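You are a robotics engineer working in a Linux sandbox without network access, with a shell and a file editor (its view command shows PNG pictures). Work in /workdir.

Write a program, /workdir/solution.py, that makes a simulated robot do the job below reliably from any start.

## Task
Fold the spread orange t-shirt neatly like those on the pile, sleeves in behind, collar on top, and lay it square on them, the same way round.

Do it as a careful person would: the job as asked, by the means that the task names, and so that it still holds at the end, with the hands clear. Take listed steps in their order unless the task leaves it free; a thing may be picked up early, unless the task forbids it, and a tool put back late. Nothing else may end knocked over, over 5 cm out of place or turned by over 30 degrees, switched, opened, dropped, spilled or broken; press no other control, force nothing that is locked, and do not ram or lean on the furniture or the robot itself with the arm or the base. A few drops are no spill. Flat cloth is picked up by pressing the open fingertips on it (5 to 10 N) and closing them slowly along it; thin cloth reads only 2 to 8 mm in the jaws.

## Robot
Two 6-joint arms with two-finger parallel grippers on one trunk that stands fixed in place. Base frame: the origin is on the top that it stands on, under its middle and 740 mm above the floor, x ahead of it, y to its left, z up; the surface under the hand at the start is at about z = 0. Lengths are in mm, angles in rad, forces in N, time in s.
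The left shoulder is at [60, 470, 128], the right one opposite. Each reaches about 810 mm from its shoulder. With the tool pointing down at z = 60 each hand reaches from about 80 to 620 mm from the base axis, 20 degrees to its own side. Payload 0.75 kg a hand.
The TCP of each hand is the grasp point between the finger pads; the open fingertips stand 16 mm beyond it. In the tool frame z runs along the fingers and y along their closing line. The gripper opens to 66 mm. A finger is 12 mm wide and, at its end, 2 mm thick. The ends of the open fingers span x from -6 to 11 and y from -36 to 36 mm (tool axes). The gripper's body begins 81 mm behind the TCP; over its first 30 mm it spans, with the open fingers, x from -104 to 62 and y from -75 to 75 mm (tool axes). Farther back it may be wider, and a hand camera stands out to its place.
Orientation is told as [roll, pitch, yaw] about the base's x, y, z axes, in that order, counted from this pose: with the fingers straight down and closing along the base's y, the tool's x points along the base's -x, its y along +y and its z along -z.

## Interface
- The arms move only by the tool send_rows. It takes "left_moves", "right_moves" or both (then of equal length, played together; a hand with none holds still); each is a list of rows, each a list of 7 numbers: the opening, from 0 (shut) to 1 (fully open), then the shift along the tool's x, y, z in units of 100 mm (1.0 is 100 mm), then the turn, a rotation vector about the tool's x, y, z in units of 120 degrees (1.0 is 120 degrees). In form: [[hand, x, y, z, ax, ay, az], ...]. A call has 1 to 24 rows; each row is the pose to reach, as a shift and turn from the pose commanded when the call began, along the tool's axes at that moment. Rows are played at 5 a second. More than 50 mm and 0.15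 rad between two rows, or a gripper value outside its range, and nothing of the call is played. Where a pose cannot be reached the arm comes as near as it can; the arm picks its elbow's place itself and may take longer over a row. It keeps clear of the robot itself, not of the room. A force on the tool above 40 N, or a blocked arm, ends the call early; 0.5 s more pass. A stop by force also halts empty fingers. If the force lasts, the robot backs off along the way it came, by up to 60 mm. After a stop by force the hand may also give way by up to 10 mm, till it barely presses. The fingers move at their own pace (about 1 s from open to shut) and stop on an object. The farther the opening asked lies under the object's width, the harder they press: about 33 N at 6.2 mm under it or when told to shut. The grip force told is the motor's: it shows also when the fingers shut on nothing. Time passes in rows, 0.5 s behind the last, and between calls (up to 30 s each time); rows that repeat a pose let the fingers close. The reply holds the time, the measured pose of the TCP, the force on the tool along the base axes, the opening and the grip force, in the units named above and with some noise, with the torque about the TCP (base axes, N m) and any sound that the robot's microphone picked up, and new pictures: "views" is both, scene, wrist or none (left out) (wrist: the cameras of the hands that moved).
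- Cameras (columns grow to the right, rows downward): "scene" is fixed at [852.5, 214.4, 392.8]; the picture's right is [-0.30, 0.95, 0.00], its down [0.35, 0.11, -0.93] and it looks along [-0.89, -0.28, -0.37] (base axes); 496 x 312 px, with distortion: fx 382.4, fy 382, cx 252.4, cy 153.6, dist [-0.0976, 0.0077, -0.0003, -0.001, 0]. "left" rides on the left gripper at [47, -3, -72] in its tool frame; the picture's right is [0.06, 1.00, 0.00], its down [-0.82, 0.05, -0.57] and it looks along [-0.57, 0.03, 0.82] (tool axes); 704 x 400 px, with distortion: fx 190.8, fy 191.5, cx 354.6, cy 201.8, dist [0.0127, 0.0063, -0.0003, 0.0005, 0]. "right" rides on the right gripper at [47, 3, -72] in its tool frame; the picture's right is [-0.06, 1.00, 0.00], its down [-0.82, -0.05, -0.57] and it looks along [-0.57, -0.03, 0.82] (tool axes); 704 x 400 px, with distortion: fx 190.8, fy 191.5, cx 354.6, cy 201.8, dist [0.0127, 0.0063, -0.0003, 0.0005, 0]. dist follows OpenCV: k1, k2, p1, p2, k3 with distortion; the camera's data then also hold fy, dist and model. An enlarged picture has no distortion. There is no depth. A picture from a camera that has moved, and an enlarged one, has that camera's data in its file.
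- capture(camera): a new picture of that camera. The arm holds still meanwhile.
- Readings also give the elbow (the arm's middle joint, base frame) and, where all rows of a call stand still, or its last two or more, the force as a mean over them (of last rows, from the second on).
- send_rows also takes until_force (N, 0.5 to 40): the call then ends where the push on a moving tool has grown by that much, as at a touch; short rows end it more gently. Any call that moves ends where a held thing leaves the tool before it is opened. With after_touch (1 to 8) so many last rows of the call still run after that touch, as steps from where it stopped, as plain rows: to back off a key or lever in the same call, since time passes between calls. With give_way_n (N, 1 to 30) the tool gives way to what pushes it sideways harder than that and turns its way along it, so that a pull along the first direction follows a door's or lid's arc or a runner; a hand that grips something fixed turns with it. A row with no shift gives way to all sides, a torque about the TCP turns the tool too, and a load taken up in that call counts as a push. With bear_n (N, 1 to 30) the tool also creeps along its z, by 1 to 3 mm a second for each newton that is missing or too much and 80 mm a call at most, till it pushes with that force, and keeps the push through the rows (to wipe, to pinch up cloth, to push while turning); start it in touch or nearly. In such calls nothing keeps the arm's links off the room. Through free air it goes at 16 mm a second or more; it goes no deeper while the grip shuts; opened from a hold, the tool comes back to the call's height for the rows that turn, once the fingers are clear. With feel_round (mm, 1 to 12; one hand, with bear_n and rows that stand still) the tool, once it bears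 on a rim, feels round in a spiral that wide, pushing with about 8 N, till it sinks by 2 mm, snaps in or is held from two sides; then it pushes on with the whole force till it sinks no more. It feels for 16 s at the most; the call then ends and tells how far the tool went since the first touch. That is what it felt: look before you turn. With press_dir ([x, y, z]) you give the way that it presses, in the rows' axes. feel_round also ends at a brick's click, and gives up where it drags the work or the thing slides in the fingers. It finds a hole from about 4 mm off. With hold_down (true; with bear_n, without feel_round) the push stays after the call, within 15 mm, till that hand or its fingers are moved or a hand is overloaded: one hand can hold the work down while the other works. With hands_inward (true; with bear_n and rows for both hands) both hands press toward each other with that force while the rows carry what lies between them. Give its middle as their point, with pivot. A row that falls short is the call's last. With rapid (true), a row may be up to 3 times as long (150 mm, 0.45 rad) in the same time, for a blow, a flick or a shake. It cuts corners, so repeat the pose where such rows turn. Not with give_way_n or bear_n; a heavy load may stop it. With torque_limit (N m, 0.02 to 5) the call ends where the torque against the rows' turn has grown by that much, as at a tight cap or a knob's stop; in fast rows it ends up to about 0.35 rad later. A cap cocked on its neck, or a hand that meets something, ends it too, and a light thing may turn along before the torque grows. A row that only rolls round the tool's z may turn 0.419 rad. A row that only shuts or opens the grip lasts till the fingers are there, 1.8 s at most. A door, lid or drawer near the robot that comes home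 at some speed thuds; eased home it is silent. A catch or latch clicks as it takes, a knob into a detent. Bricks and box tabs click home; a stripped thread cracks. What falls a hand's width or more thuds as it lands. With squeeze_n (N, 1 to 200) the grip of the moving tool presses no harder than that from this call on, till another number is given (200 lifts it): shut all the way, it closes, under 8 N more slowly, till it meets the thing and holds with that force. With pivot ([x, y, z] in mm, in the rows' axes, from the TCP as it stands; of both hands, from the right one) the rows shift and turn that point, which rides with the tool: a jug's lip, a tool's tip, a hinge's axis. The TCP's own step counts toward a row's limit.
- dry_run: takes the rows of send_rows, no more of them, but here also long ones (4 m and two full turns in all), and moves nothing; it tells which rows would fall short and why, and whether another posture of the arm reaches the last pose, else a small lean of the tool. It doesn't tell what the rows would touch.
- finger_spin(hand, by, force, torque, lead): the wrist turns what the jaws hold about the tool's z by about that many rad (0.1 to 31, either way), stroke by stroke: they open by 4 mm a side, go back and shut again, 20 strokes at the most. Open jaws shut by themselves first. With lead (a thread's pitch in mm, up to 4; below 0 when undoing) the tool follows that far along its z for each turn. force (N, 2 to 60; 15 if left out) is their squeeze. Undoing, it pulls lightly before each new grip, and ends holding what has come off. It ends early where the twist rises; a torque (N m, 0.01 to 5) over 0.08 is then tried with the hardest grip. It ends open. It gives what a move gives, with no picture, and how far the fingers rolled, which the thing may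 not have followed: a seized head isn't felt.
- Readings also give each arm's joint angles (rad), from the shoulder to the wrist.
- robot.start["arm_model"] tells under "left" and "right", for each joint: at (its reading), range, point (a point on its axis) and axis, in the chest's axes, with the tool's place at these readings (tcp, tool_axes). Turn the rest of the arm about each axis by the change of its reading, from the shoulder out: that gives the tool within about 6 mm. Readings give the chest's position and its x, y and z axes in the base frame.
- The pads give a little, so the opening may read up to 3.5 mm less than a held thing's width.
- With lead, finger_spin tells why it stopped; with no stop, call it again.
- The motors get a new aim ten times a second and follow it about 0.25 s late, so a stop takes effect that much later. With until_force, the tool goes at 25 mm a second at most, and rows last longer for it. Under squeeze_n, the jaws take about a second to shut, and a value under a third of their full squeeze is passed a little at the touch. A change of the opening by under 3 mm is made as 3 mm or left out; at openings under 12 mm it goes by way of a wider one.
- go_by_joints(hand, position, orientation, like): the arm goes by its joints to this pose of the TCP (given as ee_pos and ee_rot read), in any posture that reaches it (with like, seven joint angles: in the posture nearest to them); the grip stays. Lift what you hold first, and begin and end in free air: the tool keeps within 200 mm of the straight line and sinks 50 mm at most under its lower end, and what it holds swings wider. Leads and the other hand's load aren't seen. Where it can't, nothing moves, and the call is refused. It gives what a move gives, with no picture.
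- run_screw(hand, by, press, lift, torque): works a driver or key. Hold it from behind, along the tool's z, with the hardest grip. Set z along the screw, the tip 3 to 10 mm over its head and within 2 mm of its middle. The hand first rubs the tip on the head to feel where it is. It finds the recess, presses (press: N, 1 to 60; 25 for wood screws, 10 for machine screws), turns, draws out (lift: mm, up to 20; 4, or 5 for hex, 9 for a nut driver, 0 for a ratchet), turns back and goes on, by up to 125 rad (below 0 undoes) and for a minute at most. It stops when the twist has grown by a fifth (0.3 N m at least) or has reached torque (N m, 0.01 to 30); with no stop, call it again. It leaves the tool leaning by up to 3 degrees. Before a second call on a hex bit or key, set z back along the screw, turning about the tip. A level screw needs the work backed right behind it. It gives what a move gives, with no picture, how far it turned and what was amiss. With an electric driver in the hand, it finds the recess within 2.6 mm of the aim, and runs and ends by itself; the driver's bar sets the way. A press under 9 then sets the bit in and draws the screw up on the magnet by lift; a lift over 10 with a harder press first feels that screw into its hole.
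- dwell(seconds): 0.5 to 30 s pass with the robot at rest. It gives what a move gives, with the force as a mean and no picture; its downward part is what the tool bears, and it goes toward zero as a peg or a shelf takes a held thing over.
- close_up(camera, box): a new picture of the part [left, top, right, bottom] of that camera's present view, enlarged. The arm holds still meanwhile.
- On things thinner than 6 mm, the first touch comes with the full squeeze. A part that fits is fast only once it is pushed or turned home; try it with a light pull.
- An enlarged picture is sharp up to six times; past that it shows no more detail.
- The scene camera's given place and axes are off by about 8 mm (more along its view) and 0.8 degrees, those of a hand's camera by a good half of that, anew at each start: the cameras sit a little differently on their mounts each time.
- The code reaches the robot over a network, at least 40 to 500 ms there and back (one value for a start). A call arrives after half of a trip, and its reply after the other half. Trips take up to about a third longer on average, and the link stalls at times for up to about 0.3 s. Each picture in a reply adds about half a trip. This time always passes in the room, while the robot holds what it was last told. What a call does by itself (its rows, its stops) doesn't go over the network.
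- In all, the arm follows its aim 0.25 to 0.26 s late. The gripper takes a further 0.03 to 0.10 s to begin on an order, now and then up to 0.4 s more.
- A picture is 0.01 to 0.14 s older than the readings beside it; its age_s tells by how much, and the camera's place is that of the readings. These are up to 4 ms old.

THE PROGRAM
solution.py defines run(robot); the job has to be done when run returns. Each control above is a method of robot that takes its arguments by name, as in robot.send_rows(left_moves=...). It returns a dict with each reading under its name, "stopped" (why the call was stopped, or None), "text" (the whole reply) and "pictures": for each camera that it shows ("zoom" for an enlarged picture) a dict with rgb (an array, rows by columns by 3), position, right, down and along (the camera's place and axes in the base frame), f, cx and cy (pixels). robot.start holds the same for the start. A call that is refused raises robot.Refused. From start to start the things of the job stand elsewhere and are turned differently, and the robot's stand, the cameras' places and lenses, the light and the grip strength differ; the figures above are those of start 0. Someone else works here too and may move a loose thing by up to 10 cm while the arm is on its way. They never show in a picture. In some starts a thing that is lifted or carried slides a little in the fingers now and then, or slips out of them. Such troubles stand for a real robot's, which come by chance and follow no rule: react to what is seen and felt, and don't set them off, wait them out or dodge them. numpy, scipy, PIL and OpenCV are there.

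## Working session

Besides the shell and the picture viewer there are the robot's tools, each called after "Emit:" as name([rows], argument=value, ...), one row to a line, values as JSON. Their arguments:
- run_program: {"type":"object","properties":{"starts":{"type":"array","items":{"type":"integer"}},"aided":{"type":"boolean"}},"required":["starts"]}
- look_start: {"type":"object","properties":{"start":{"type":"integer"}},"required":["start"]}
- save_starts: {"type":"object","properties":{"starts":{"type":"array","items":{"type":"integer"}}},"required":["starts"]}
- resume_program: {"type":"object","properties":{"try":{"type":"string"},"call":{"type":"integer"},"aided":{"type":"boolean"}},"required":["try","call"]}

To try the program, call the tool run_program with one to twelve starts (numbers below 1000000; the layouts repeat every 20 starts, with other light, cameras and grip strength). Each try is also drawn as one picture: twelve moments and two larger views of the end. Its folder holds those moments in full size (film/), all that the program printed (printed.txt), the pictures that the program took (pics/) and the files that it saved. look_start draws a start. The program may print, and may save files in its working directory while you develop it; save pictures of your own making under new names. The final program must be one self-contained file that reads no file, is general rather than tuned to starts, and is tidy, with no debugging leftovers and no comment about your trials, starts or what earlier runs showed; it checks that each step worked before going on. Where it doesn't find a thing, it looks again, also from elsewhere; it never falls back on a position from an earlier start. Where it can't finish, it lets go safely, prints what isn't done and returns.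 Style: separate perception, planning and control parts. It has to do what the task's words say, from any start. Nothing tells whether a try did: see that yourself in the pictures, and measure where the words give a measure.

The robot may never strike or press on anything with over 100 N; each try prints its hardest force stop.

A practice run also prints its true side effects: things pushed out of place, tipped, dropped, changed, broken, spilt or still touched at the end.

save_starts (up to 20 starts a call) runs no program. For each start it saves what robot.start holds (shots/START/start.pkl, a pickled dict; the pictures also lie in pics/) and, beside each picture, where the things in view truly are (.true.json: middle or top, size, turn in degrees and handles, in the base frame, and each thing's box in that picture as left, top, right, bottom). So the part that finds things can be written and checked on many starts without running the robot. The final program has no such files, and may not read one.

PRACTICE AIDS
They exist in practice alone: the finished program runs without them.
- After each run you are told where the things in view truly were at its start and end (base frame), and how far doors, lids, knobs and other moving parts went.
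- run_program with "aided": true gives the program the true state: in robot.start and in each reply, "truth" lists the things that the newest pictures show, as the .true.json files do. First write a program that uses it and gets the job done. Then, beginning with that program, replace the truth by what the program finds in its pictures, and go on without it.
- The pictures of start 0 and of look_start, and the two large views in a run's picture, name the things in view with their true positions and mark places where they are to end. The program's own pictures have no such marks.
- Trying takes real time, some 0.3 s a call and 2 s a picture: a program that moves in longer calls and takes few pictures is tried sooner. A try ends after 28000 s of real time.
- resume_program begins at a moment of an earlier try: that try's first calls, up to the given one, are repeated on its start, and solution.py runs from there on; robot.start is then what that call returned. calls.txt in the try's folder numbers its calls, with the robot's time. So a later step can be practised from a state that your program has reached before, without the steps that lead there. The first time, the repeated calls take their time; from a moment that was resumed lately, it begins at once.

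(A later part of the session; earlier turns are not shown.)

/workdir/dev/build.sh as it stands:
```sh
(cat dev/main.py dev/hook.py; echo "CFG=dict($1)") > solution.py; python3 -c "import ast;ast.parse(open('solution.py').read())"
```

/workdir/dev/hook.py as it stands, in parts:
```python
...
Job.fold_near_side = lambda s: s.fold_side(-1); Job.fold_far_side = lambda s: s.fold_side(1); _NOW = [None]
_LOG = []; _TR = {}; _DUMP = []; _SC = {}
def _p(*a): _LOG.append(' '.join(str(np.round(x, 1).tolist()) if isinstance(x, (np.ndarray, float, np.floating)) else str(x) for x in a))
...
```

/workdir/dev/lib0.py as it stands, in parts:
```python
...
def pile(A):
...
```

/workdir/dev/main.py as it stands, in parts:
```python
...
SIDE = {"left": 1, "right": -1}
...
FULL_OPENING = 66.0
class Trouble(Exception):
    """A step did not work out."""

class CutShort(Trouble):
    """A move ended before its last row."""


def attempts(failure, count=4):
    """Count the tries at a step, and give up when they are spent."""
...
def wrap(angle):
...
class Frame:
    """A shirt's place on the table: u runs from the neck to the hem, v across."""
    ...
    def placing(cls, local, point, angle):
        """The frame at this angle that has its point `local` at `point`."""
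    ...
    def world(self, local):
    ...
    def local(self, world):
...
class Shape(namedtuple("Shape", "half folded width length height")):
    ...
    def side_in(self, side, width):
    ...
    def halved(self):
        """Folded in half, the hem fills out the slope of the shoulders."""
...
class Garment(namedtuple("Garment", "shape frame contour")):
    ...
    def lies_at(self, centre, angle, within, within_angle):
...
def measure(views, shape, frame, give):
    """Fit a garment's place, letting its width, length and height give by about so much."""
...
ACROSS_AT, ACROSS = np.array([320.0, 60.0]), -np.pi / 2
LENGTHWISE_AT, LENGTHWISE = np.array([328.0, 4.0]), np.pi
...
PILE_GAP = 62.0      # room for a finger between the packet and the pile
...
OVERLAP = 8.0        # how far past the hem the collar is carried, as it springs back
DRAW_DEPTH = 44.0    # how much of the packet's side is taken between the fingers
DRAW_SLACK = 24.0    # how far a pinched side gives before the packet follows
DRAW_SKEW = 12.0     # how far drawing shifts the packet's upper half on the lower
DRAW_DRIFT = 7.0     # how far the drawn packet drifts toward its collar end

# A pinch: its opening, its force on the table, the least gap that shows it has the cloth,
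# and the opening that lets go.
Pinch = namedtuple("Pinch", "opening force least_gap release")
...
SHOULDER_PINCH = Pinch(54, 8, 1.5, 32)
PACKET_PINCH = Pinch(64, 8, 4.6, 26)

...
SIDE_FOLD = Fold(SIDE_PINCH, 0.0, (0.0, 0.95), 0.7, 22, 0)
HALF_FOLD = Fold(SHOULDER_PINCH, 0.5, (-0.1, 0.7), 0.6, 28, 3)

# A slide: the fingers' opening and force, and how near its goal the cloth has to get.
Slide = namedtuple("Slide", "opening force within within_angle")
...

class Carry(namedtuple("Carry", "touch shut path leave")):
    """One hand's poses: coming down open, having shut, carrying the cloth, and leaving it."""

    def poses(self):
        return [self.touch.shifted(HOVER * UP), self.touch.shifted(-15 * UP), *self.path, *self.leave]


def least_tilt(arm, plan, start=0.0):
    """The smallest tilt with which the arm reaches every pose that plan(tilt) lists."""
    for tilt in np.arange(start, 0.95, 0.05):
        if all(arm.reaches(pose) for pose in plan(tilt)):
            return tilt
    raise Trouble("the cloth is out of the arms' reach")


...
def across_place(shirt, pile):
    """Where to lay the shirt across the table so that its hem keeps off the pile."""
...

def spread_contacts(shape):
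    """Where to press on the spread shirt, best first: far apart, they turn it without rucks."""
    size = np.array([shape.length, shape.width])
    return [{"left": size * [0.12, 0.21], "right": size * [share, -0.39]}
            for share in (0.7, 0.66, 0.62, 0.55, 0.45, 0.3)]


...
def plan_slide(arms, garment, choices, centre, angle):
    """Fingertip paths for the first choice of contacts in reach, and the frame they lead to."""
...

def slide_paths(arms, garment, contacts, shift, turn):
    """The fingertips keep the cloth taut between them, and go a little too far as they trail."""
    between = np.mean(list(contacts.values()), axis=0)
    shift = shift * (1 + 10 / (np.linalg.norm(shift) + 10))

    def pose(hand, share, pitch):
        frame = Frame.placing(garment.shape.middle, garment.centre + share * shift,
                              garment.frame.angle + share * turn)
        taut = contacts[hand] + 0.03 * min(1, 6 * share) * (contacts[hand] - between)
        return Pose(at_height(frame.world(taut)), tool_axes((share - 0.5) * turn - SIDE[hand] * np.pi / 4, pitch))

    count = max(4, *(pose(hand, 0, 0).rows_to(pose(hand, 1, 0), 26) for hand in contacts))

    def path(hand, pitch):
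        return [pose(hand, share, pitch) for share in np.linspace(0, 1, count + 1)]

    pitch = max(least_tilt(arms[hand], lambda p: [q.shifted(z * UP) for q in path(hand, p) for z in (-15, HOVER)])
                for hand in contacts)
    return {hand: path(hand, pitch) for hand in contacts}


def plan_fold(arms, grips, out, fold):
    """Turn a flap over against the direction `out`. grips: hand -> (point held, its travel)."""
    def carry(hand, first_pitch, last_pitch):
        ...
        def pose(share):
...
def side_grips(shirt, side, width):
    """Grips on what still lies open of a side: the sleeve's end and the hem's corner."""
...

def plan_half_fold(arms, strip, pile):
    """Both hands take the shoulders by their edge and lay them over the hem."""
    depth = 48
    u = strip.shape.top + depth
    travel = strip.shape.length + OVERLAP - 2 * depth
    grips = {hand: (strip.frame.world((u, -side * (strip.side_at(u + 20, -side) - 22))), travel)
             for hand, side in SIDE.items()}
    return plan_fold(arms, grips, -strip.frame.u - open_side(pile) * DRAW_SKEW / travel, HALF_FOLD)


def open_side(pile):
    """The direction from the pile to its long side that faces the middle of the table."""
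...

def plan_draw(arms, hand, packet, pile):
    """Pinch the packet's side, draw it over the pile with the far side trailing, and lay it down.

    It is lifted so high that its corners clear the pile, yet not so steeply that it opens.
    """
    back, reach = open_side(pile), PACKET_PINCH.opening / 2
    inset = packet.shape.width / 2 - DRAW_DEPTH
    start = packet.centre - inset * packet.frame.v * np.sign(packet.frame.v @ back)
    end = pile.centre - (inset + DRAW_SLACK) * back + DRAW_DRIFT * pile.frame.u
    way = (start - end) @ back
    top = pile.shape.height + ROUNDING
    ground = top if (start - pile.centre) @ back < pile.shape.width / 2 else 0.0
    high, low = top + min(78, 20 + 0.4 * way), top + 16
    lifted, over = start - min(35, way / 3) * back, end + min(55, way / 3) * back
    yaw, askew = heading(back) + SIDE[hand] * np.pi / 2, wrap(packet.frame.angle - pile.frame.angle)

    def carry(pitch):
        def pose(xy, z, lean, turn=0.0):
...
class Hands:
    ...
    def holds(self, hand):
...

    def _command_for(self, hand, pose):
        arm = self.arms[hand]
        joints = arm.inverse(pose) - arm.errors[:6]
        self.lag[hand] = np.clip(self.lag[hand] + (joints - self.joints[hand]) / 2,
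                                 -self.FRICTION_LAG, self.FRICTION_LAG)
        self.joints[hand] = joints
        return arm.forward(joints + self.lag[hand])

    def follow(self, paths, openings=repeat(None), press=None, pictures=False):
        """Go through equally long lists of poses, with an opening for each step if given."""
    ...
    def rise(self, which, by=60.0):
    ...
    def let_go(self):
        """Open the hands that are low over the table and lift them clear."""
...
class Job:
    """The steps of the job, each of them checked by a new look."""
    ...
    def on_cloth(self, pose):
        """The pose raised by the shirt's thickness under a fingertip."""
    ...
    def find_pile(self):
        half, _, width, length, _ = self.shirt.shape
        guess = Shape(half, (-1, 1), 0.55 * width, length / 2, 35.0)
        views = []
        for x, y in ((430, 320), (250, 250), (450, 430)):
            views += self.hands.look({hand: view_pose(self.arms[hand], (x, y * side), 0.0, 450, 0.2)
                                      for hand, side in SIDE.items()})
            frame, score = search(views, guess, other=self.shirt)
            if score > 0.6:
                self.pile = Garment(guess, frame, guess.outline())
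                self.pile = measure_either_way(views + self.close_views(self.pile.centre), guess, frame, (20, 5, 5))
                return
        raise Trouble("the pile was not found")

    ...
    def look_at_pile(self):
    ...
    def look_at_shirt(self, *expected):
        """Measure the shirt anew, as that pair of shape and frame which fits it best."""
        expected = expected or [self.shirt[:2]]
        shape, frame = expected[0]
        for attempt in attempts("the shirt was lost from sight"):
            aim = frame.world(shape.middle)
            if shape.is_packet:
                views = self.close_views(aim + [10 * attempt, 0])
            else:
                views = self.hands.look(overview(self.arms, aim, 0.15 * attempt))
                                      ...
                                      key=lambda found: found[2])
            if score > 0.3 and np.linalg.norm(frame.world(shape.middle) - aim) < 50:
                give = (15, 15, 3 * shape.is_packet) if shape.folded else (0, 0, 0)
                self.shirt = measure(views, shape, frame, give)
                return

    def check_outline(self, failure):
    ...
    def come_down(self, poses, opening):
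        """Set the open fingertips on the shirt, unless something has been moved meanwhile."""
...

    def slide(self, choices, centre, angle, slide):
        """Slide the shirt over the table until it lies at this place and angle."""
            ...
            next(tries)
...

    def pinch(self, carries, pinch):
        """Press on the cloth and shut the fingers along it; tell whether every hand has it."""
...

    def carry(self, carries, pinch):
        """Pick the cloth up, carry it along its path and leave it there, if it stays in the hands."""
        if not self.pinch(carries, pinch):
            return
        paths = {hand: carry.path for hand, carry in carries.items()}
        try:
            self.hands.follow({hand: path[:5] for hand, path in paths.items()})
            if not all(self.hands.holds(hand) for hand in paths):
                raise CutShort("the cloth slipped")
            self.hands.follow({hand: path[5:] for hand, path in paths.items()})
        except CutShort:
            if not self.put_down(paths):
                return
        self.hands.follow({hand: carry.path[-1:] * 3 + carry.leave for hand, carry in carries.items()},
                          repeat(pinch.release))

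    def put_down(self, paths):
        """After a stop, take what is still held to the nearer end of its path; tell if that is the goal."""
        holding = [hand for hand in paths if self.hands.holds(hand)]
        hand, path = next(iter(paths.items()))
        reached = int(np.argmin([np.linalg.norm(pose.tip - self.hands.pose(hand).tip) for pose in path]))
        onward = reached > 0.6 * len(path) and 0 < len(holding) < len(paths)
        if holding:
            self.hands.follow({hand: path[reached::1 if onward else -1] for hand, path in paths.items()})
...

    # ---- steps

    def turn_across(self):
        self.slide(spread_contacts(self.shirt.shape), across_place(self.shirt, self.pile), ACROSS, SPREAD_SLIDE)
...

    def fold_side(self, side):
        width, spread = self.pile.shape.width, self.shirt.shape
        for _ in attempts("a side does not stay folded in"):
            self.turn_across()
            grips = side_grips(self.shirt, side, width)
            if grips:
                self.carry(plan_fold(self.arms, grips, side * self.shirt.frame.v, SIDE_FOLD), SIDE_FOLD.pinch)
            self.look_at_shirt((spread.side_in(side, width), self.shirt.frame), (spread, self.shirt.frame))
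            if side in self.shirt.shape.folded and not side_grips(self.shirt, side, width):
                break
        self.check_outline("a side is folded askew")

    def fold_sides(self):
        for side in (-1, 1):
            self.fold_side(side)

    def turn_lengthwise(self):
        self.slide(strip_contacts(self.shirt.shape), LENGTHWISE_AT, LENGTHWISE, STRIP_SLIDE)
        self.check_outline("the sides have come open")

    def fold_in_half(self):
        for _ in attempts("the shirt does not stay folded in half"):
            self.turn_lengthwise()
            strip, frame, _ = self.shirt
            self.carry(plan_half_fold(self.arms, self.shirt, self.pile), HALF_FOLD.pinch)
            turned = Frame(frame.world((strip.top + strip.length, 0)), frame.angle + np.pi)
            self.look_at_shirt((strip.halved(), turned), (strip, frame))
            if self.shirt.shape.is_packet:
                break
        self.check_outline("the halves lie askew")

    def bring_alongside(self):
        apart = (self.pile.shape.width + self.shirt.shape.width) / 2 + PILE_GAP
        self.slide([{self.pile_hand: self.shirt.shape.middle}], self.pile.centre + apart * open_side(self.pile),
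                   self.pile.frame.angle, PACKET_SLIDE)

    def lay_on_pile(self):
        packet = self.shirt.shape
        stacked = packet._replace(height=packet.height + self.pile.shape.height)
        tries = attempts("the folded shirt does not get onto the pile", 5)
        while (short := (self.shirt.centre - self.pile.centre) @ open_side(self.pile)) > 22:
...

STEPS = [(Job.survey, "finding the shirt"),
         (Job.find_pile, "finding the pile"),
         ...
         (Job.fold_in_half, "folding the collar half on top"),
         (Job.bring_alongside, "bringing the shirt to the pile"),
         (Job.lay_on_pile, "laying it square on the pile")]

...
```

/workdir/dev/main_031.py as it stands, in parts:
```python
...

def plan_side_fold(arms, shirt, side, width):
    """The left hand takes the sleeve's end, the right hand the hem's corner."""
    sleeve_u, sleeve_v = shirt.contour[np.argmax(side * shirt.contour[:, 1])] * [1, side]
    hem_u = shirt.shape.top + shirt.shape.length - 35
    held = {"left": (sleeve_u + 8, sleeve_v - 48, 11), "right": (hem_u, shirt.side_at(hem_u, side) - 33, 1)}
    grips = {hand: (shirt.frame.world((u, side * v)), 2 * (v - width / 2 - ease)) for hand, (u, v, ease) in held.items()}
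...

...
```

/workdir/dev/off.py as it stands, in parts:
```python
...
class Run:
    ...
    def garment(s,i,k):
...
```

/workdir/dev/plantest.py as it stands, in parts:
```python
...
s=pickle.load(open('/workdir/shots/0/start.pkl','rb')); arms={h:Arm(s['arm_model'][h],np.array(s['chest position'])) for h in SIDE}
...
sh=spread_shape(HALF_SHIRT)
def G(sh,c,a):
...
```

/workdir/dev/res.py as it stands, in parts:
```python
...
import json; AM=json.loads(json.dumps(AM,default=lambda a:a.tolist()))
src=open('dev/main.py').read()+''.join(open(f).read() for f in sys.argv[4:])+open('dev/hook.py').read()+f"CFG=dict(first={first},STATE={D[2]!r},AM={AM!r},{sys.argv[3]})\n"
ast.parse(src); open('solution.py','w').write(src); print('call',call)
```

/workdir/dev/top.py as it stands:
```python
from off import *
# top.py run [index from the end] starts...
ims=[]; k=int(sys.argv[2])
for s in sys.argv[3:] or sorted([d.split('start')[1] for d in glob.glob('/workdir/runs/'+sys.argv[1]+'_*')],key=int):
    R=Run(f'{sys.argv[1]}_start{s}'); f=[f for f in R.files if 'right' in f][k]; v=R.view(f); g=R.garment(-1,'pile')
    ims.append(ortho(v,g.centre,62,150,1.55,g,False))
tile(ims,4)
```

```bash
cd /workdir && cp dev/main.py dev/main_038.py && python3 - <<'E'
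p='dev/main.py'; s=open(p).read()
def rep(a,b):
    global s
    assert s.count(a)==1,(s.count(a),a); s=s.replace(a,b)
def between(a,b,new):
    global s
    i=s.index(a); j=s.index(b,i); s=s[:i]+new+s[j:]
rep('''class CutShort(Trouble):''','''class OutOfReach(Trouble):
    """No posture of the arms can carry out a plan."""


class CutShort(Trouble):''')
rep('''raise Trouble("the cloth is out of the arms' reach")''','''raise OutOfReach("the cloth is out of the arms' reach")''')
between("DRAW_DEPTH =","# A pinch:",'''DRAW_SLACK = 24.0    # how far a pinched side gives before the packet follows
DRAW_SKEW = 10.0     # how far drawing shifts the packet's upper half on the lower
BALANCE = 11.0       # how far the packet's weight lies from its middle toward the fold

''')
rep("PACKET_PINCH = Pinch(64, 8, 4.6, 26)","PACKET_PINCH = Pinch(55, 8, 4.6, 26)")
between("# A slide:","class Carry",'''# A slide: the fingers' opening and force, how near its goal the cloth has to get, and choices of
# where to press, best first, in shares of its length and width. Far apart, hands raise no rucks.
Slide = namedtuple("Slide", "opening force within within_angle contacts")
SPREAD_SLIDE = Slide(66, 3, 32, 0.16, [{"left": (0.12, 0.21), "right": (share, -0.39)}
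                                       for share in (0.7, 0.66, 0.62, 0.55, 0.45, 0.3)])
STRIP_SLIDE = Slide(53, 4, 20, 0.08, [{"left": (0.22, -0.27), "right": (share, 0.27)} for share in (0.78, 0.68)])
PACKET_SLIDES = {hand: Slide(66, 6, 20, 0.12, [{hand: (0.43, 0.0)}]) for hand in SIDE}


''')
between("def spread_contacts","def slide_paths",'''def plan_slide(arms, garment, slide, centre, angle):
    """Fingertip paths for the first choice of contacts in reach, and the frame they lead to."""
    turn = np.clip(wrap(angle - garment.frame.angle), -1.8, 1.8)
    size = np.array([garment.shape.length, garment.shape.width])
    for shares in slide.contacts:
        contacts = {hand: size * share for hand, share in shares.items()}
        with suppress(OutOfReach):
            return (slide_paths(arms, garment, contacts, centre - garment.centre, turn),
                    Frame.placing(garment.shape.middle, centre, garment.frame.angle + turn))
    raise OutOfReach("the shirt lies out of the arms' reach")


''')
rep('''def plan_half_fold(''','''def plan_side_fold(arms, shirt, side, width):
    return plan_fold(arms, side_grips(shirt, side, width), side * shirt.frame.v, SIDE_FOLD)


def plan_half_fold(''')
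rep("def plan_draw(arms, hand, packet, pile):",'''def alongside(packet, pile):
    """Where the packet lies ready to be drawn onto the pile."""
    return pile.centre + open_side(pile) * ((pile.shape.width + packet.shape.width) / 2 + PILE_GAP)


def plan_draw(arms, hand, packet, pile, pinch):''')
between("    back, reach = open_side(pile)","    way = (start",'''    back, reach = open_side(pile), pinch.opening / 2
    inset = packet.shape.width / 2 + 21 - pinch.opening
    start = packet.centre + BALANCE * packet.frame.u - inset * packet.frame.v * np.sign(packet.frame.v @ back)
    end = pile.centre + BALANCE * pile.frame.u - (inset + DRAW_SLACK) * back
''')
rep("guess, frame, (20, 5, 5))","guess, frame, (20, 5, 1.5))")
rep("give = (15, 15, 3 * shape.is_packet) if shape.folded else (0, 0, 0)\n                self.shirt = measure(views, shape, frame, give)",
    "self.shirt = measure(views, shape, frame, (15, 15, 0) if shape.folded else (0, 0, 0))")
between("    def slide(self, choices","    def pinch(",'''    def slide(self, slide, centre, angle):
        """Press on the shirt, slide it toward this place and angle, and see where it got to."""
        paths, frame = plan_slide(self.arms, self.shirt, slide, centre, angle)
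        if self.come_down({hand: path[0] for hand, path in paths.items()}, slide.opening):
            with suppress(CutShort):
                self.hands.follow({hand: [self.on_cloth(pose) for pose in path[:1] * 3 + path]
                                   for hand, path in paths.items()}, press=slide.force)
            self.hands.rise(paths)
        self.look_at_shirt((self.shirt.shape, frame), (self.shirt.shape, self.shirt.frame))

    def line_up(self, slide, centre, angle, plan):
        """Slide the shirt until it lies near this place and angle with plan(shirt) in reach; return that."""
        for _ in attempts("the shirt does not slide into place", 5):
            if self.shirt.lies_at(centre, angle, slide.within, slide.within_angle):
                with suppress(OutOfReach):
                    return plan(self.shirt)
            self.slide(slide, centre, angle)
            self.check_outline("the shirt has rucked up")

''')
between("    def carry(self, carries","    # ---- steps",'''    def carry(self, carries, pinch):
        """Pick the cloth up and carry it along its path; take it back if it slips or the way is blocked."""
        if not self.pinch(carries, pinch):
            return
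        paths = {hand: carry.path for hand, carry in carries.items()}
        if self.advance(paths, 5) and self.advance(paths):
            self.hands.follow({hand: carry.path[-1:] * 3 + carry.leave for hand, carry in carries.items()},
                              repeat(pinch.release))
            return
        if any(self.hands.holds(hand) for hand in paths):
            self.hands.follow({hand: path[self.hands.place_on(paths)::-1] for hand, path in paths.items()})
        self.hands.let_go()

    def advance(self, paths, end=None):
        """Go on along the paths if the cloth is still held, once more after a stop; tell if that worked."""
        for _ in range(2):
            if all(self.hands.holds(hand) for hand in paths):
                with suppress(CutShort):
                    self.hands.follow({hand: path[self.hands.place_on(paths):end] for hand, path in paths.items()})
                    return True
        return False

''')
between("    def turn_across(self)","STEPS = [",'''    def fold_side(self, side):
        width, spread = self.pile.shape.width, self.shirt.shape
        for _ in attempts("a side does not stay folded in"):
            self.carry(self.line_up(SPREAD_SLIDE, across_place(self.shirt, self.pile), ACROSS,
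                                    lambda shirt: plan_side_fold(self.arms, shirt, side, width)), SIDE_FOLD.pinch)
            self.look_at_shirt((spread.side_in(side, width), self.shirt.frame), (spread, self.shirt.frame))
            if side in self.shirt.shape.folded and not side_grips(self.shirt, side, width):
                break
        self.check_outline("a side is folded askew")

    def fold_sides(self):
        for side in (-1, 1):
            self.fold_side(side)

    def fold_in_half(self):
        for _ in attempts("the shirt does not stay folded in half"):
            self.carry(self.line_up(STRIP_SLIDE, LENGTHWISE_AT, LENGTHWISE,
                                    lambda shirt: plan_half_fold(self.arms, shirt, self.pile)), HALF_FOLD.pinch)
            strip, frame, _ = self.shirt
            turned = Frame(frame.world((strip.top + strip.length, 0)), frame.angle + np.pi)
            self.look_at_shirt((strip.halved(), turned), (strip, frame))
            if self.shirt.shape.is_packet:
                break
        self.check_outline("the halves lie askew")

    def draw(self, pinch, from_table):
        def plan(shirt):
            return plan_draw(self.arms, self.pile_hand, shirt, self.pile, pinch)

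        if from_table:
            self.look_at_pile()
            self.line_up(PACKET_SLIDES[self.pile_hand], alongside(self.shirt, self.pile), self.pile.frame.angle, plan)
        self.carry(plan(self.shirt), pinch)

    def lay_on_pile(self):
        packet = self.shirt.shape
        stacked = packet._replace(height=packet.height + self.pile.shape.height)
        tries = attempts("the folded shirt does not get onto the pile", 5)
        while (short := (self.shirt.centre - self.pile.centre) @ open_side(self.pile)) > 22:
            # A shallow pinch leaves the packet smoothest, a deeper one is surer to take all layers.
            opening = min(PACKET_PINCH.opening + 7 * next(tries), FULL_OPENING)
            self.draw(PACKET_PINCH._replace(opening=opening), from_table=short > packet.width - 30)
            self.look_at_shirt((stacked, self.pile.frame), (packet, self.shirt.frame))
        if not self.shirt.lies_at(self.pile.centre, self.pile.frame.angle, 25, 0.17):
            raise Trouble("the folded shirt does not lie square on the pile")
        self.check_outline("the folded shirt has come open on the pile")


''')
rep('''         (Job.bring_alongside, "bringing the shirt to the pile"),\n''','')
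open(p,'w').write(s)
E
grep -n "Carry\|carry\.\(shut\|path\|touch\)\|poses()" dev/main.py
```

```text
470:class Carry(namedtuple("Carry", "touch shut path leave")):
576:        return Carry(pose(0).shifted(at_height(out * fold.pinch.opening / 2)), pose(0),
580:    first = max(least_tilt(arms[hand], lambda p: carry(hand, p, p).poses()[:3], fold.pitch) for hand in grips)
581:    last = max(least_tilt(arms[hand], lambda p: carry(hand, first, p).poses()[8:], fold.pitch) for hand in grips)
647:        return Carry(touch, stages[0], path, leave)
649:    return {hand: carry(least_tilt(arms[hand], lambda p: carry(p).poses()))}
878:        if not self.come_down({hand: carry.touch for hand, carry in carries.items()}, pinch.opening):
881:        self.hands.follow({hand: [self.on_cloth(carry.touch.toward(carry.shut, share)) for share in shares]
892:        paths = {hand: carry.path for hand, carry in carries.items()}
894:            self.hands.follow({hand: carry.path[-1:] * 3 + carry.leave for hand, carry in carries.items()},
```

```bash
cd /workdir && python3 - <<'E'
p='dev/main.py'; s=open(p).read()
def rep(a,b):
    global s
    assert s.count(a)==1,(s.count(a),a); s=s.replace(a,b)
rep("(0.43, 0.0)","(0.48, 0.0)")
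rep('''    def _command_for(''','''    def place_on(self, paths):
        """The step of these paths that the hands are nearest to."""
        away = [[np.linalg.norm(pose.tip - self.pose(hand).tip) for pose in path] for hand, path in paths.items()]
        return int(np.sum(away, axis=0).argmin())

    def _command_for(''')
rep('''    return plan_fold(arms, side_grips(shirt, side, width), side * shirt.frame.v, SIDE_FOLD)''','''    grips = side_grips(shirt, side, width)
    return plan_fold(arms, grips, side * shirt.frame.v, SIDE_FOLD) if grips else {}''')
rep("        if not self.pinch(carries, pinch):","        if not (carries and self.pinch(carries, pinch)):")
open(p,'w').write(s)
p='dev/hook.py'; s=open(p).read()
rep("_LOG = [];",'''Job.turn_across = lambda s: s.line_up(SPREAD_SLIDE, across_place(s.shirt, s.pile), ACROSS, id)
Job.turn_lengthwise = lambda s: s.line_up(STRIP_SLIDE, LENGTHWISE_AT, LENGTHWISE, id)
Job.bring_alongside = lambda s: s.line_up(PACKET_SLIDES[s.pile_hand], alongside(s.shirt, s.pile), s.pile.frame.angle, id)
_LOG = [];''')
open(p,'w').write(s)
E
cat > dev/t7.py <<'E'
from plantest import *
main.least_tilt=lt
for c,a in(((359,156),.12),((370,144),.09),((440,200),0)):
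    g=G(sh,c,a)
    try: p,f=plan_slide(arms,g,SPREAD_SLIDE,ACROSS_AT,ACROSS); print(g.frame.local(p['right'][0].tip[:2]))
    except Trouble as e: print(e)
strip=sh.side_in(-1,180).side_in(1,180)._replace(length=444); pk=strip.halved()
for y in(-297,-347):
  pile=G(strip._replace(length=217,height=32),(437,y),0.03)
  for d in((0,0,0),(14,14,.08),(14,-14,-.08),(-14,14,-.08),(-14,-14,.08),(20,0,.08),(-20,0,.08)):
    g=G(sh,ACROSS_AT+np.array(d[:2])*1.25,ACROSS+d[2]*1.6); o=[]
    for f in [lambda s=s:plan_side_fold(arms,g,s,180) for s in(-1,1)]+[lambda:plan_slide(arms,G(strip,g.centre,g.frame.angle),STRIP_SLIDE,LENGTHWISE_AT,LENGTHWISE),
        lambda:plan_half_fold(arms,G(strip,LENGTHWISE_AT+d[:2],LENGTHWISE+d[2]),pile), lambda:plan_slide(arms,G(pk,np.array([217,0])+d[:2],d[2]),PACKET_SLIDES['right'],alongside(G(pk,(0,0),0),pile),.03), lambda:plan_draw(arms,'right',G(pk,pile.centre+[0,242]+d[:2],d[2]*1.5),pile,PACKET_PINCH),lambda:plan_draw(arms,'right',G(pk,pile.centre+[0,50]+d[:2],d[2]*1.5),pile,PACKET_PINCH)]:
        try: f(); o.append(1)
        except Trouble: o.append(0)
    print(''.join(map(str,o)),end=' ')
E
cd dev; python3 t7.py; cd ..; bash dev/build.sh "zoom=0"
```

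```text
[ 298.32 -129.48]
[ 316.4  -129.48]
[ 203.4  -129.48]
1111111 1111111 1011111 1111111 1111111 1111111 1111111 1111111 1111111 1011111 1111111 1111111 1111111 1111111 
```

Emit:
run_program(starts=[0,1,2,3,4,6,7,17,18,46,66,106], aided=true)

```text
start 0: the program ran to its end; ended at 170 s after 59 calls; force stops 0; side effects: none; picture: runs/039_start0/film.png
truly, at the start (base frame, mm): orange t-shirt middle [374.0, 69.0, 2.0], its own corners (two of the hem, then the upper outer ends) [[608.0, 232.0, 2.0], [603.0, -101.0, 2.0], [255.0, -181.0, 3.0], [263.0, 323.0, 3.0]], the middle of its top edge [171.0, 72.0, 2.0], 100% lying open; folded orange t-shirt middle [437.0, -347.0, 31.0], turned 91.0 degrees; folded orange t-shirt middle [439.0, -350.0, 10.0], turned 89.0 degrees
truly, at the end (base frame, mm): orange t-shirt middle [443.0, -350.0, 54.0], its own corners (two of the hem, then the upper outer ends) [[339.0, -392.0, 55.0], [341.0, -312.0, 51.0], [423.0, -373.0, 51.0], [433.0, -318.0, 48.0]], the middle of its top edge [342.0, -361.0, 50.0], 27% lying open; folded orange t-shirt middle [437.0, -349.0, 31.0], turned 91.0 degrees; folded orange t-shirt middle [439.0, -350.0, 10.0], turned 89.0 degrees

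start 1: the program ran to its end; ended at 169 s after 59 calls; force stops 0; side effects: none; picture: runs/039_start1/film.png
truly, at the start (base frame, mm): orange t-shirt middle [364.0, 116.0, 2.0], its own corners (two of the hem, then the upper outer ends) [[574.0, 309.0, 2.0], [613.0, -22.0, 2.0], [280.0, -147.0, 3.0], [220.0, 354.0, 3.0]], the middle of its top edge [163.0, 93.0, 2.0], 100% lying open; folded orange t-shirt middle [437.0, -297.0, 31.0], turned 91.0 degrees; folded orange t-shirt middle [439.0, -300.0, 10.0], turned 89.0 degrees
truly, at the end (base frame, mm): orange t-shirt middle [446.0, -300.0, 55.0], its own corners (two of the hem, then the upper outer ends) [[348.0, -323.0, 49.0], [343.0, -255.0, 52.0], [430.0, -337.0, 56.0], [442.0, -292.0, 47.0]], the middle of its top edge [342.0, -298.0, 50.0], 27% lying open; folded orange t-shirt middle [437.0, -297.0, 31.0], turned 91.0 degrees; folded orange t-shirt middle [439.0, -300.0, 10.0], turned 89.0 degrees

start 2: the program ran to its end; ended at 166 s after 59 calls; force stops 0; side effects: none; picture: runs/039_start2/film.png
truly, at the start (base frame, mm): orange t-shirt middle [356.0, 129.0, 2.0], its own corners (two of the hem, then the upper outer ends) [[594.0, 286.0, 2.0], [580.0, -47.0, 2.0], [231.0, -118.0, 3.0], [252.0, 386.0, 3.0]], the middle of its top edge [153.0, 138.0, 2.0], 100% lying open; folded orange t-shirt middle [437.0, -297.0, 31.0], turned 91.0 degrees; folded orange t-shirt middle [439.0, -300.0, 10.0], turned 89.0 degrees
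truly, at the end (base frame, mm): orange t-shirt middle [443.0, -300.0, 56.0], its own corners (two of the hem, then the upper outer ends) [[351.0, -341.0, 46.0], [339.0, -273.0, 55.0], [423.0, -324.0, 60.0], [460.0, -307.0, 46.0]], the middle of its top edge [344.0, -309.0, 49.0], 25% lying open; folded orange t-shirt middle [437.0, -297.0, 31.0], turned 91.0 degrees

start 3: the program ran to its end; ended at 169 s after 59 calls; force stops 0; side effects: none; picture: runs/039_start3/film.png
truly, at the start (base frame, mm): orange t-shirt middle [341.0, 117.0, 2.0], its own corners (two of the hem, then the upper outer ends) [[577.0, 278.0, 2.0], [568.0, -55.0, 2.0], [219.0, -132.0, 3.0], [233.0, 372.0, 3.0]], the middle of its top edge [138.0, 122.0, 2.0], 100% lying open; folded orange t-shirt middle [437.0, -297.0, 31.0], turned 91.0 degrees; folded orange t-shirt middle [439.0, -300.0, 10.0], turned 89.0 degrees
truly, at the end (base frame, mm): orange t-shirt middle [444.0, -301.0, 56.0], its own corners (two of the hem, then the upper outer ends) [[350.0, -336.0, 51.0], [344.0, -280.0, 52.0], [424.0, -336.0, 58.0], [438.0, -284.0, 46.0]], the middle of its top edge [341.0, -306.0, 53.0], 25% lying open; folded orange t-shirt middle [437.0, -299.0, 31.0], turned 91.0 degrees; folded orange t-shirt middle [439.0, -300.0, 10.0], turned 89.0 degrees

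start 4: the program ran to its end; ended at 180 s after 59 calls; force stops 0; side effects: none; picture: runs/039_start4/film.png
truly, at the start (base frame, mm): orange t-shirt middle [351.0, 167.0, 2.0], its own corners (two of the hem, then the upper outer ends) [[605.0, 296.0, 2.0], [554.0, -33.0, 2.0], [198.0, -65.0, 3.0], [277.0, 434.0, 3.0]], the middle of its top edge [151.0, 198.0, 2.0], 100% lying open; folded orange t-shirt middle [437.0, -297.0, 31.0], turned 91.0 degrees; folded orange t-shirt middle [439.0, -300.0, 10.0], turned 89.0 degrees
truly, at the end (base frame, mm): orange t-shirt middle [449.0, -299.0, 55.0], its own corners (two of the hem, then the upper outer ends) [[343.0, -340.0, 52.0], [348.0, -274.0, 51.0], [429.0, -331.0, 56.0], [462.0, -281.0, 46.0]], the middle of its top edge [345.0, -305.0, 54.0], 26% lying open; folded orange t-shirt middle [437.0, -297.0, 31.0], turned 91.0 degrees; folded orange t-shirt middle [439.0, -300.0, 10.0], turned 89.0 degrees

start 6: the program ran to its end; ended at 174 s after 59 calls; force stops 0; side effects: none; picture: runs/039_start6/film.png
truly, at the start (base frame, mm): orange t-shirt middle [390.0, 55.0, 2.0], its own corners (two of the hem, then the upper outer ends) [[623.0, 219.0, 2.0], [619.0, -114.0, 2.0], [272.0, -196.0, 3.0], [278.0, 309.0, 3.0]], the middle of its top edge [187.0, 58.0, 2.0], 100% lying open; folded orange t-shirt middle [437.0, -347.0, 31.0], turned 91.0 degrees; folded orange t-shirt middle [439.0, -350.0, 10.0], turned 89.0 degrees
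truly, at the end (base frame, mm): orange t-shirt middle [445.0, -348.0, 55.0], its own corners (two of the hem, then the upper outer ends) [[342.0, -386.0, 56.0], [339.0, -307.0, 52.0], [426.0, -373.0, 59.0], [446.0, -347.0, 47.0]], the middle of its top edge [342.0, -358.0, 56.0], 27% lying open; folded orange t-shirt middle [437.0, -348.0, 31.0], turned 91.0 degrees

start 7: the program ran to its end; ended at 204 s after 60 calls; force stops 0; side effects: none; picture: runs/039_start7/film.png
truly, at the start (base frame, mm): orange t-shirt middle [333.0, 154.0, 2.0], its own corners (two of the hem, then the upper outer ends) [[542.0, 348.0, 2.0], [583.0, 17.0, 2.0], [250.0, -110.0, 3.0], [188.0, 391.0, 3.0]], the middle of its top edge [132.0, 130.0, 2.0], 100% lying open; folded orange t-shirt middle [437.0, -297.0, 31.0], turned 91.0 degrees; folded orange t-shirt middle [439.0, -300.0, 10.0], turned 89.0 degrees
truly, at the end (base frame, mm): orange t-shirt middle [450.0, -298.0, 55.0], its own corners (two of the hem, then the upper outer ends) [[349.0, -333.0, 56.0], [348.0, -251.0, 51.0], [435.0, -336.0, 56.0], [447.0, -268.0, 46.0]], the middle of its top edge [346.0, -299.0, 54.0], 27% lying open; folded orange t-shirt middle [437.0, -297.0, 31.0], turned 91.0 degrees; folded orange t-shirt middle [439.0, -300.0, 10.0], turned 89.0 degrees

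start 17: the program ran to its end; ended at 179 s after 59 calls; force stops 0; side effects: none; picture: runs/039_start17/film.png
truly, at the start (base frame, mm): orange t-shirt middle [362.0, 118.0, 2.0], its own corners (two of the hem, then the upper outer ends) [[609.0, 259.0, 2.0], [575.0, -72.0, 2.0], [222.0, -122.0, 3.0], [274.0, 380.0, 3.0]], the middle of its top edge [160.0, 138.0, 2.0], 100% lying open; folded orange t-shirt middle [437.0, -297.0, 31.0], turned 91.0 degrees; folded orange t-shirt middle [439.0, -300.0, 10.0], turned 89.0 degrees
truly, at the end (base frame, mm): orange t-shirt middle [444.0, -303.0, 56.0], its own corners (two of the hem, then the upper outer ends) [[348.0, -345.0, 44.0], [341.0, -276.0, 58.0], [429.0, -341.0, 58.0], [416.0, -259.0, 53.0]], the middle of its top edge [340.0, -307.0, 57.0], 26% lying open; folded orange t-shirt middle [437.0, -298.0, 31.0], turned 91.0 degrees; folded orange t-shirt middle [439.0, -300.0, 10.0], turned 89.0 degrees

start 18: the program ran to its end; ended at 187 s after 59 calls; force stops 0; side effects: none; picture: runs/039_start18/film.png
truly, at the start (base frame, mm): orange t-shirt middle [374.0, 144.0, 2.0], its own corners (two of the hem, then the upper outer ends) [[609.0, 306.0, 2.0], [602.0, -27.0, 2.0], [254.0, -106.0, 3.0], [264.0, 399.0, 3.0]], the middle of its top edge [171.0, 148.0, 2.0], 100% lying open; folded orange t-shirt middle [437.0, -297.0, 31.0], turned 91.0 degrees; folded orange t-shirt middle [439.0, -300.0, 10.0], turned 89.0 degrees
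truly, at the end (base frame, mm): orange t-shirt middle [443.0, -299.0, 55.0], its own corners (two of the hem, then the upper outer ends) [[344.0, -332.0, 51.0], [343.0, -262.0, 52.0], [429.0, -327.0, 53.0], [446.0, -279.0, 46.0]], the middle of its top edge [339.0, -303.0, 50.0], 26% lying open; folded orange t-shirt middle [437.0, -301.0, 31.0], turned 91.0 degrees; folded orange t-shirt middle [439.0, -301.0, 10.0], turned 89.0 degrees

start 46: the program ran to its end; ended at 166 s after 59 calls; force stops 0; side effects: none; picture: runs/039_start46/film.png
truly, at the start (base frame, mm): orange t-shirt middle [390.0, 55.0, 2.0], its own corners (two of the hem, then the upper outer ends) [[623.0, 219.0, 2.0], [619.0, -114.0, 2.0], [272.0, -196.0, 3.0], [278.0, 309.0, 3.0]], the middle of its top edge [187.0, 58.0, 2.0], 100% lying open; folded orange t-shirt middle [437.0, -347.0, 31.0], turned 91.0 degrees; folded orange t-shirt middle [439.0, -350.0, 10.0], turned 89.0 degrees
truly, at the end (base frame, mm): orange t-shirt middle [448.0, -347.0, 55.0], its own corners (two of the hem, then the upper outer ends) [[344.0, -381.0, 58.0], [349.0, -320.0, 55.0], [436.0, -375.0, 58.0], [463.0, -357.0, 46.0]], the middle of its top edge [348.0, -349.0, 55.0], 26% lying open; folded orange t-shirt middle [437.0, -349.0, 31.0], turned 91.0 degrees; folded orange t-shirt middle [439.0, -350.0, 10.0], turned 89.0 degrees

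start 66: the program ran to its end; ended at 166 s after 59 calls; force stops 0; side effects: none; picture: runs/039_start66/film.png
truly, at the start (base frame, mm): orange t-shirt middle [390.0, 55.0, 2.0], its own corners (two of the hem, then the upper outer ends) [[623.0, 219.0, 2.0], [619.0, -114.0, 2.0], [272.0, -196.0, 3.0], [278.0, 309.0, 3.0]], the middle of its top edge [187.0, 58.0, 2.0], 100% lying open; folded orange t-shirt middle [437.0, -347.0, 31.0], turned 91.0 degrees; folded orange t-shirt middle [439.0, -350.0, 10.0], turned 89.0 degrees
truly, at the end (base frame, mm): orange t-shirt middle [448.0, -348.0, 55.0], its own corners (two of the hem, then the upper outer ends) [[343.0, -392.0, 58.0], [341.0, -309.0, 52.0], [430.0, -358.0, 51.0], [441.0, -341.0, 46.0]], the middle of its top edge [352.0, -362.0, 50.0], 26% lying open; folded orange t-shirt middle [437.0, -348.0, 31.0], turned 91.0 degrees; folded orange t-shirt middle [439.0, -350.0, 10.0], turned 89.0 degrees

start 106: the program ran to its end; ended at 162 s after 59 calls; force stops 0; side effects: none; picture: runs/039_start106/film.png
truly, at the start (base frame, mm): orange t-shirt middle [390.0, 55.0, 2.0], its own corners (two of the hem, then the upper outer ends) [[623.0, 219.0, 2.0], [619.0, -114.0, 2.0], [272.0, -196.0, 3.0], [278.0, 309.0, 3.0]], the middle of its top edge [187.0, 58.0, 2.0], 100% lying open; folded orange t-shirt middle [437.0, -347.0, 31.0], turned 91.0 degrees; folded orange t-shirt middle [439.0, -350.0, 10.0], turned 89.0 degrees
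truly, at the end (base frame, mm): orange t-shirt middle [449.0, -344.0, 54.0], its own corners (two of the hem, then the upper outer ends) [[349.0, -391.0, 53.0], [343.0, -302.0, 51.0], [439.0, -366.0, 50.0], [443.0, -330.0, 46.0]], the middle of its top edge [347.0, -352.0, 53.0], 27% lying open; folded orange t-shirt middle [437.0, -352.0, 31.0], turned 91.0 degrees
```

```bash
cd /workdir && python3 dev/last.py 12 | paste - - | sed 's/\s\+/ /g; s/_start/ /'; python3 dev/sum.py 039 | sed 's/|ta.*|ffs/|ffs/; s/|tl[^|]*//' | cut -c1-230; cd dev; python3 top.py 039 -2
```

```text
039 0 gaps ['6.4', '6.4'] c 6 -1 pile 437 -349 neck -101 -11 hem -104 -42 -102 38 | near -89 -100, -99 95 far 99 -84, 102 94 z81
039 1 gaps ['5.9', '5.5'] c 9 -3 pile 437 -297 neck -104 2 hem -98 -23 -103 45 | near -80 -92, -98 99 far 98 -91, 106 87 z79
039 106 gaps ['6.7', '6.1'] c 12 8 pile 437 -352 neck -102 -8 hem -100 -47 -106 42 | near -84 -83, -95 104 far 100 -84, 108 98 z78
039 17 gaps ['6.8', '6.4'] c 7 -5 pile 437 -298 neck -104 -4 hem -96 -42 -103 27 | near -82 -101, -101 85 far 92 -94, 100 90 z83
039 18 gaps ['6.4', '5.3'] c 6 2 pile 437 -301 neck -104 -4 hem -99 -33 -100 37 | near -89 -86, -101 92 far 98 -86, 104 92 z81
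039 2 gaps ['5.8', '5.0'] c 6 -3 pile 437 -297 neck -99 -9 hem -92 -41 -104 27 | near -76 -94, -106 77 far 102 -84, 94 91 z80
039 3 gaps ['6.3', '5.9'] c 7 -2 pile 437 -299 neck -103 -5 hem -94 -35 -100 21 | near -83 -89, -102 87 far 98 -83, 100 92 z83
039 4 gaps ['6.5', '6.3'] c 12 -2 pile 437 -297 neck -104 -6 hem -106 -41 -101 25 | near -94 -89, -95 91 far 97 -87, 107 88 z79
039 46 gaps ['7.2', '6.3'] c 11 2 pile 437 -349 neck -100 -2 hem -104 -34 -99 27 | near -94 -76, -96 90 far 95 -83, 112 92 z82
039 6 gaps ['6.9', '6.4'] c 8 0 pile 437 -348 neck -103 -10 hem -103 -38 -106 41 | near -83 -94, -102 98 far 105 -82, 100 95 z87
039 66 gaps ['5.3', '5.2'] c 11 0 pile 437 -348 neck -96 -14 hem -105 -44 -107 39 | near -86 -100, -100 91 far 96 -86, 104 91 z82
039 7 gaps ['6.7', '6.4'] c 13 -1 pile 437 -297 neck -104 -1 hem -101 -35 -102 47 | near -84 -85, -90 103 far 102 -87, 100 89 z87
   0|fp:177x214x35 m8|ffs:181 m2 z26 g4.8,3.2|fih:185x208x23 m10 z35 g3.5,3.5|ba:182x210x23 m7 z33|lop:191x212x58 m15* z81 g6.4
   1|fp:178x216x35 m17|ffs:179 m3 z31 g3.9,4.7|fih:178x212x23 m8 z36 g4.3,3.9|ba:178x212x23 m8 z35|lop:195x208x57 m18* z79 g5.9
   2|fp:177x212x35 m8|ffs:177 m8 z33 g2.5,5.8|fih:183x200x23 m10 z39 g4.3,4.0|ba:183x203x23 m7 z38|lop:182x201x58 m22* z80 g5.8
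   3|fp:178x213x35 m10|ffs:177 m7 z33 g4.4,3.0|fih:185x209x23 m8 z38 g4.4,3.7|ba:183x209x23 m11 z38|lop:184x212x58 m14* z83 g6.3
   4|fp:179x215x33 m10|ffs:177 m6 z35 g3.0,5.1|fih:186x210x23 m7 z37 g5.0,3.8|ba:185x210x23 m8 z35|lop:186x215x56 m11* z79 g6.5
   6|fp:181x218x31 m10|ffs:183 m5 z25 g4.8,5.1|fih:184x212x23 m10 z47 g3.7,4.1|ba:182x216x23 m9 z45|lop:199x213x54 m14* z87 g6.9
   7|fp:178x217x32 m11|ffs:180 m4 z26 g3.2,5.5|fih:188x214x23 m9 z37 g4.6,3.7|ba:186x207x23 m16 z36|lop:197x216x55 m12* z87 g6.7
  17|fp:179x213x33 m9|ffs:180 m6 z27 g4.4,4.0|fih:184x211x23 m6 z39 g5.2,3.6|ba:184x210x23 m10 z39|lop:191x207x56 m18* z83 g6.8
  18|fp:180x216x32 m15|ffs:178 m8 z29 g2.9,3.1|fih:177x215x23 m14 z37 g4.1,3.9|ba:189x214x23 m7 z35|lop:194x212x54 m19* z81 g6.4
  46|fp:179x217x32 m12|ffs:178 m8 z29 g3.0,3.9|fih:190x206x23 m8 z43 g4.5,4.5|ba:187x206x23 m9 z40|lop:186x213x55 m14* z82 g7.2
  66|fp:181x217x33 m13|ffs:185 m3 z30 g3.1,3.2|fih:187x211x23 m10 z37 g3.6,3.9|ba:188x214x23 m8 z37|lop:192x208x55 m18* z82 g5.3
 106|fp:178x216x36 m19|ffs:184 m6 z28 g4.5,4.2|fih:194x211x23 m7 z37 g5.8,3.8|ba:192x206x23 m11 z36|lop:202x201x48 m33* z78 g6.7
```

View /tmp/a.png

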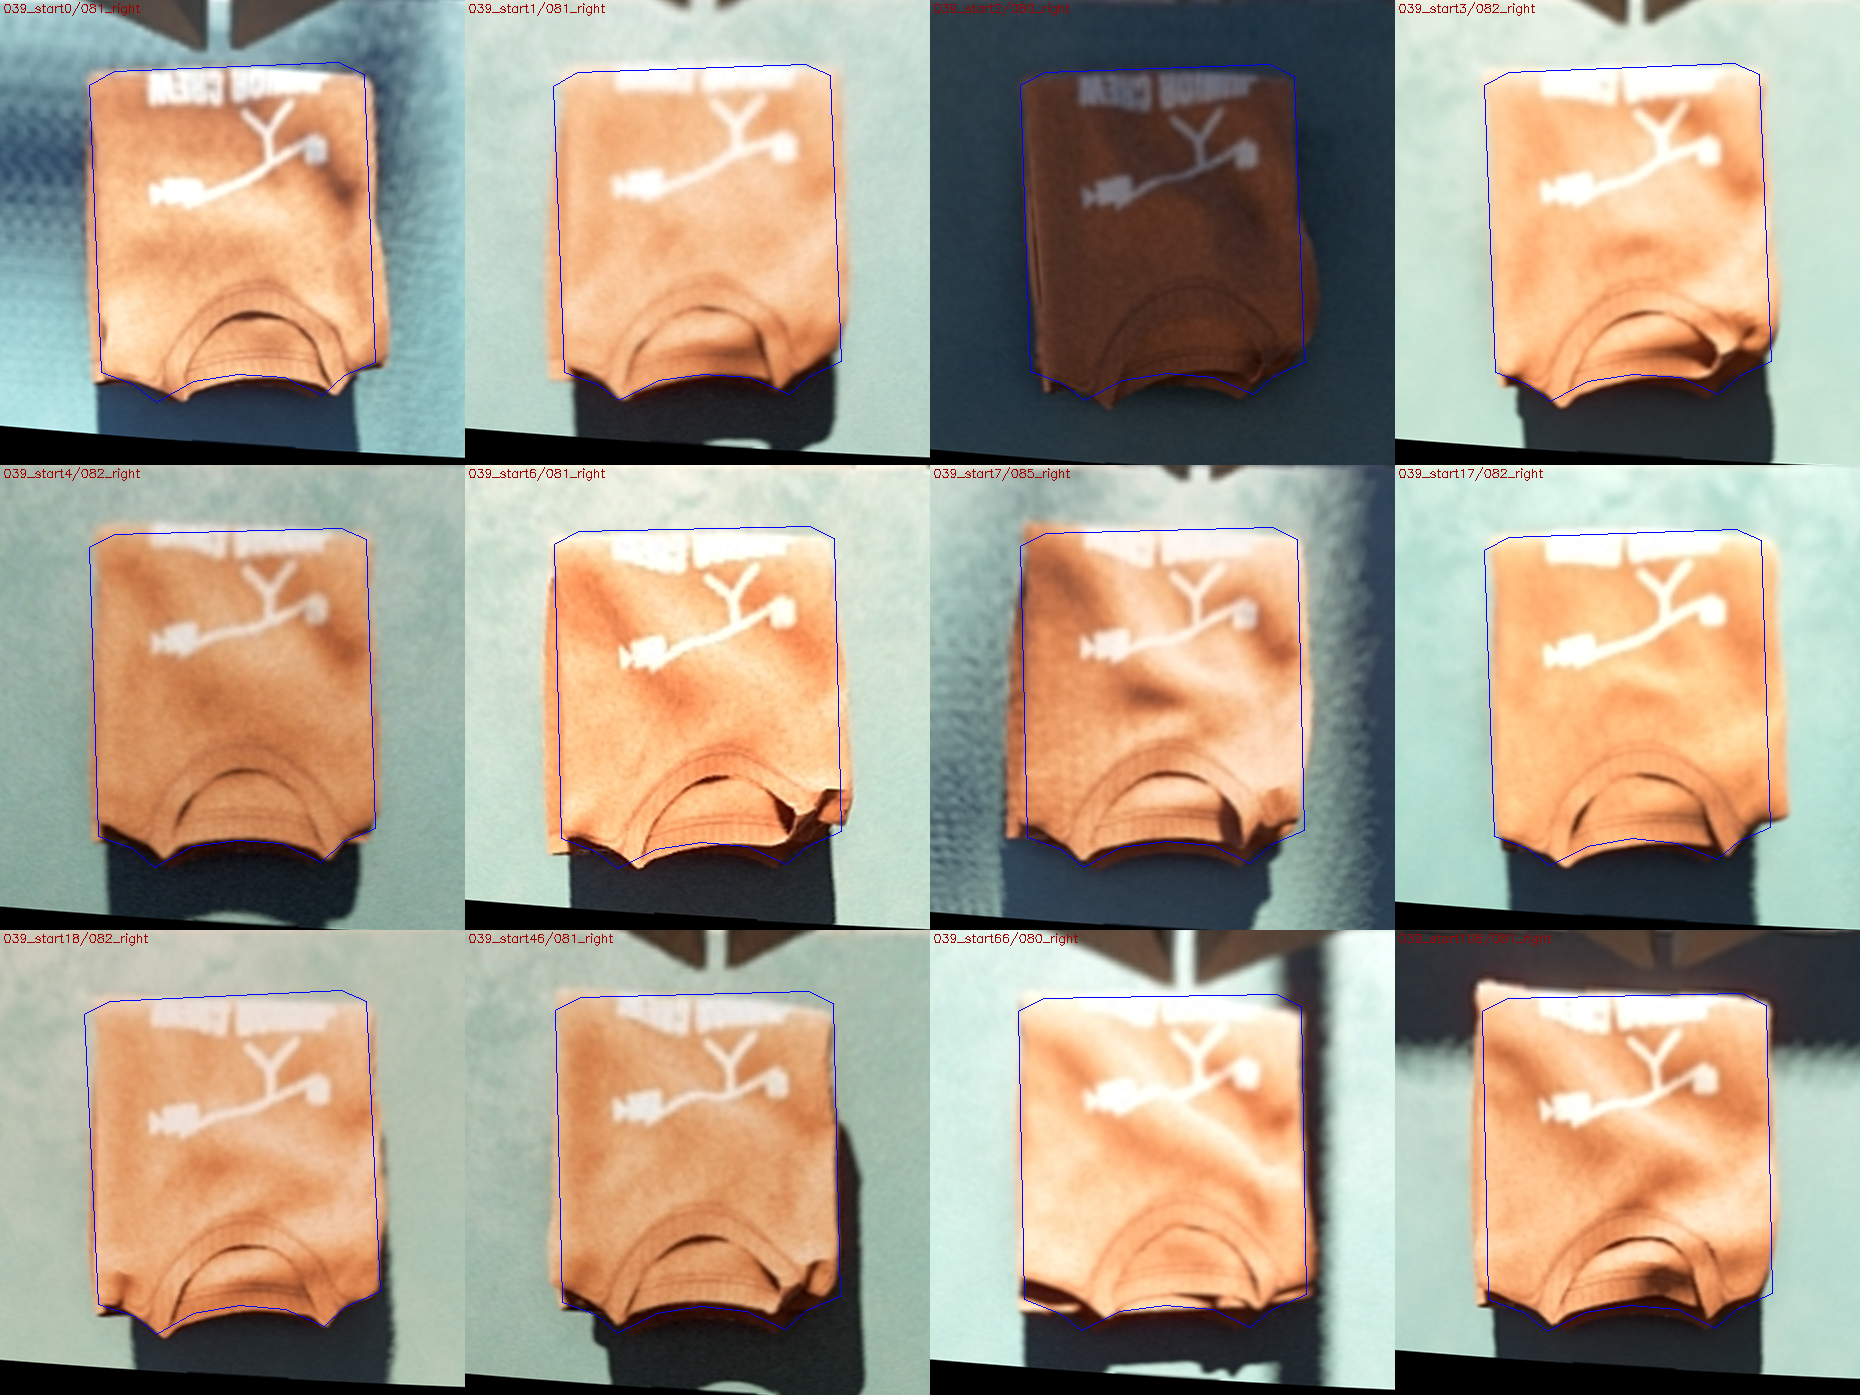

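```bash
cd /workdir && cat dev/mk.py; python3 dev/res.py 039_start6 6 "film=90,last=7,off=np.array([-10,0])"
```

```text
import sys,ast,pickle
def mk(var,extra=''):
    V=[(pickle.load(open(f'/workdir/shots/{k}/start.pkl','rb'))['pictures']['scene']['position'].tolist(),v) for k,v in var.items()]
    assert len({tuple(v[0]) for v in V})==len(V)
    src=open('/workdir/dev/main.py').read()+open('/workdir/dev/hook.py').read()+f"CFG=dict(VAR={V!r},{extra})\n"
    ast.parse(src); open('/workdir/solution.py','w').write(src); print(list(var))
call 35
```

```bash
cd /workdir && cat > dev/x2.py <<'E'

def _carry(self, carries, pinch):
    H=self.hands
    self.pinch(carries, pinch)
    for h in carries: H.robot.capture(camera=h)
    F=lambda f,*a: H.follow({h:f(c) for h,c in carries.items()},*a,pictures=True)
    F(lambda c:c.path[:5]); F(lambda c:c.path[5:]); F(lambda c:c.path[-1:]*3,repeat(pinch.release))
    F(lambda c:c.leave[:2]); F(lambda c:c.leave[2:])
Job.carry=_carry
E
python3 dev/res.py 039_start6 6 "film=90,last=7" dev/x2.py
```

```text
call 35
```

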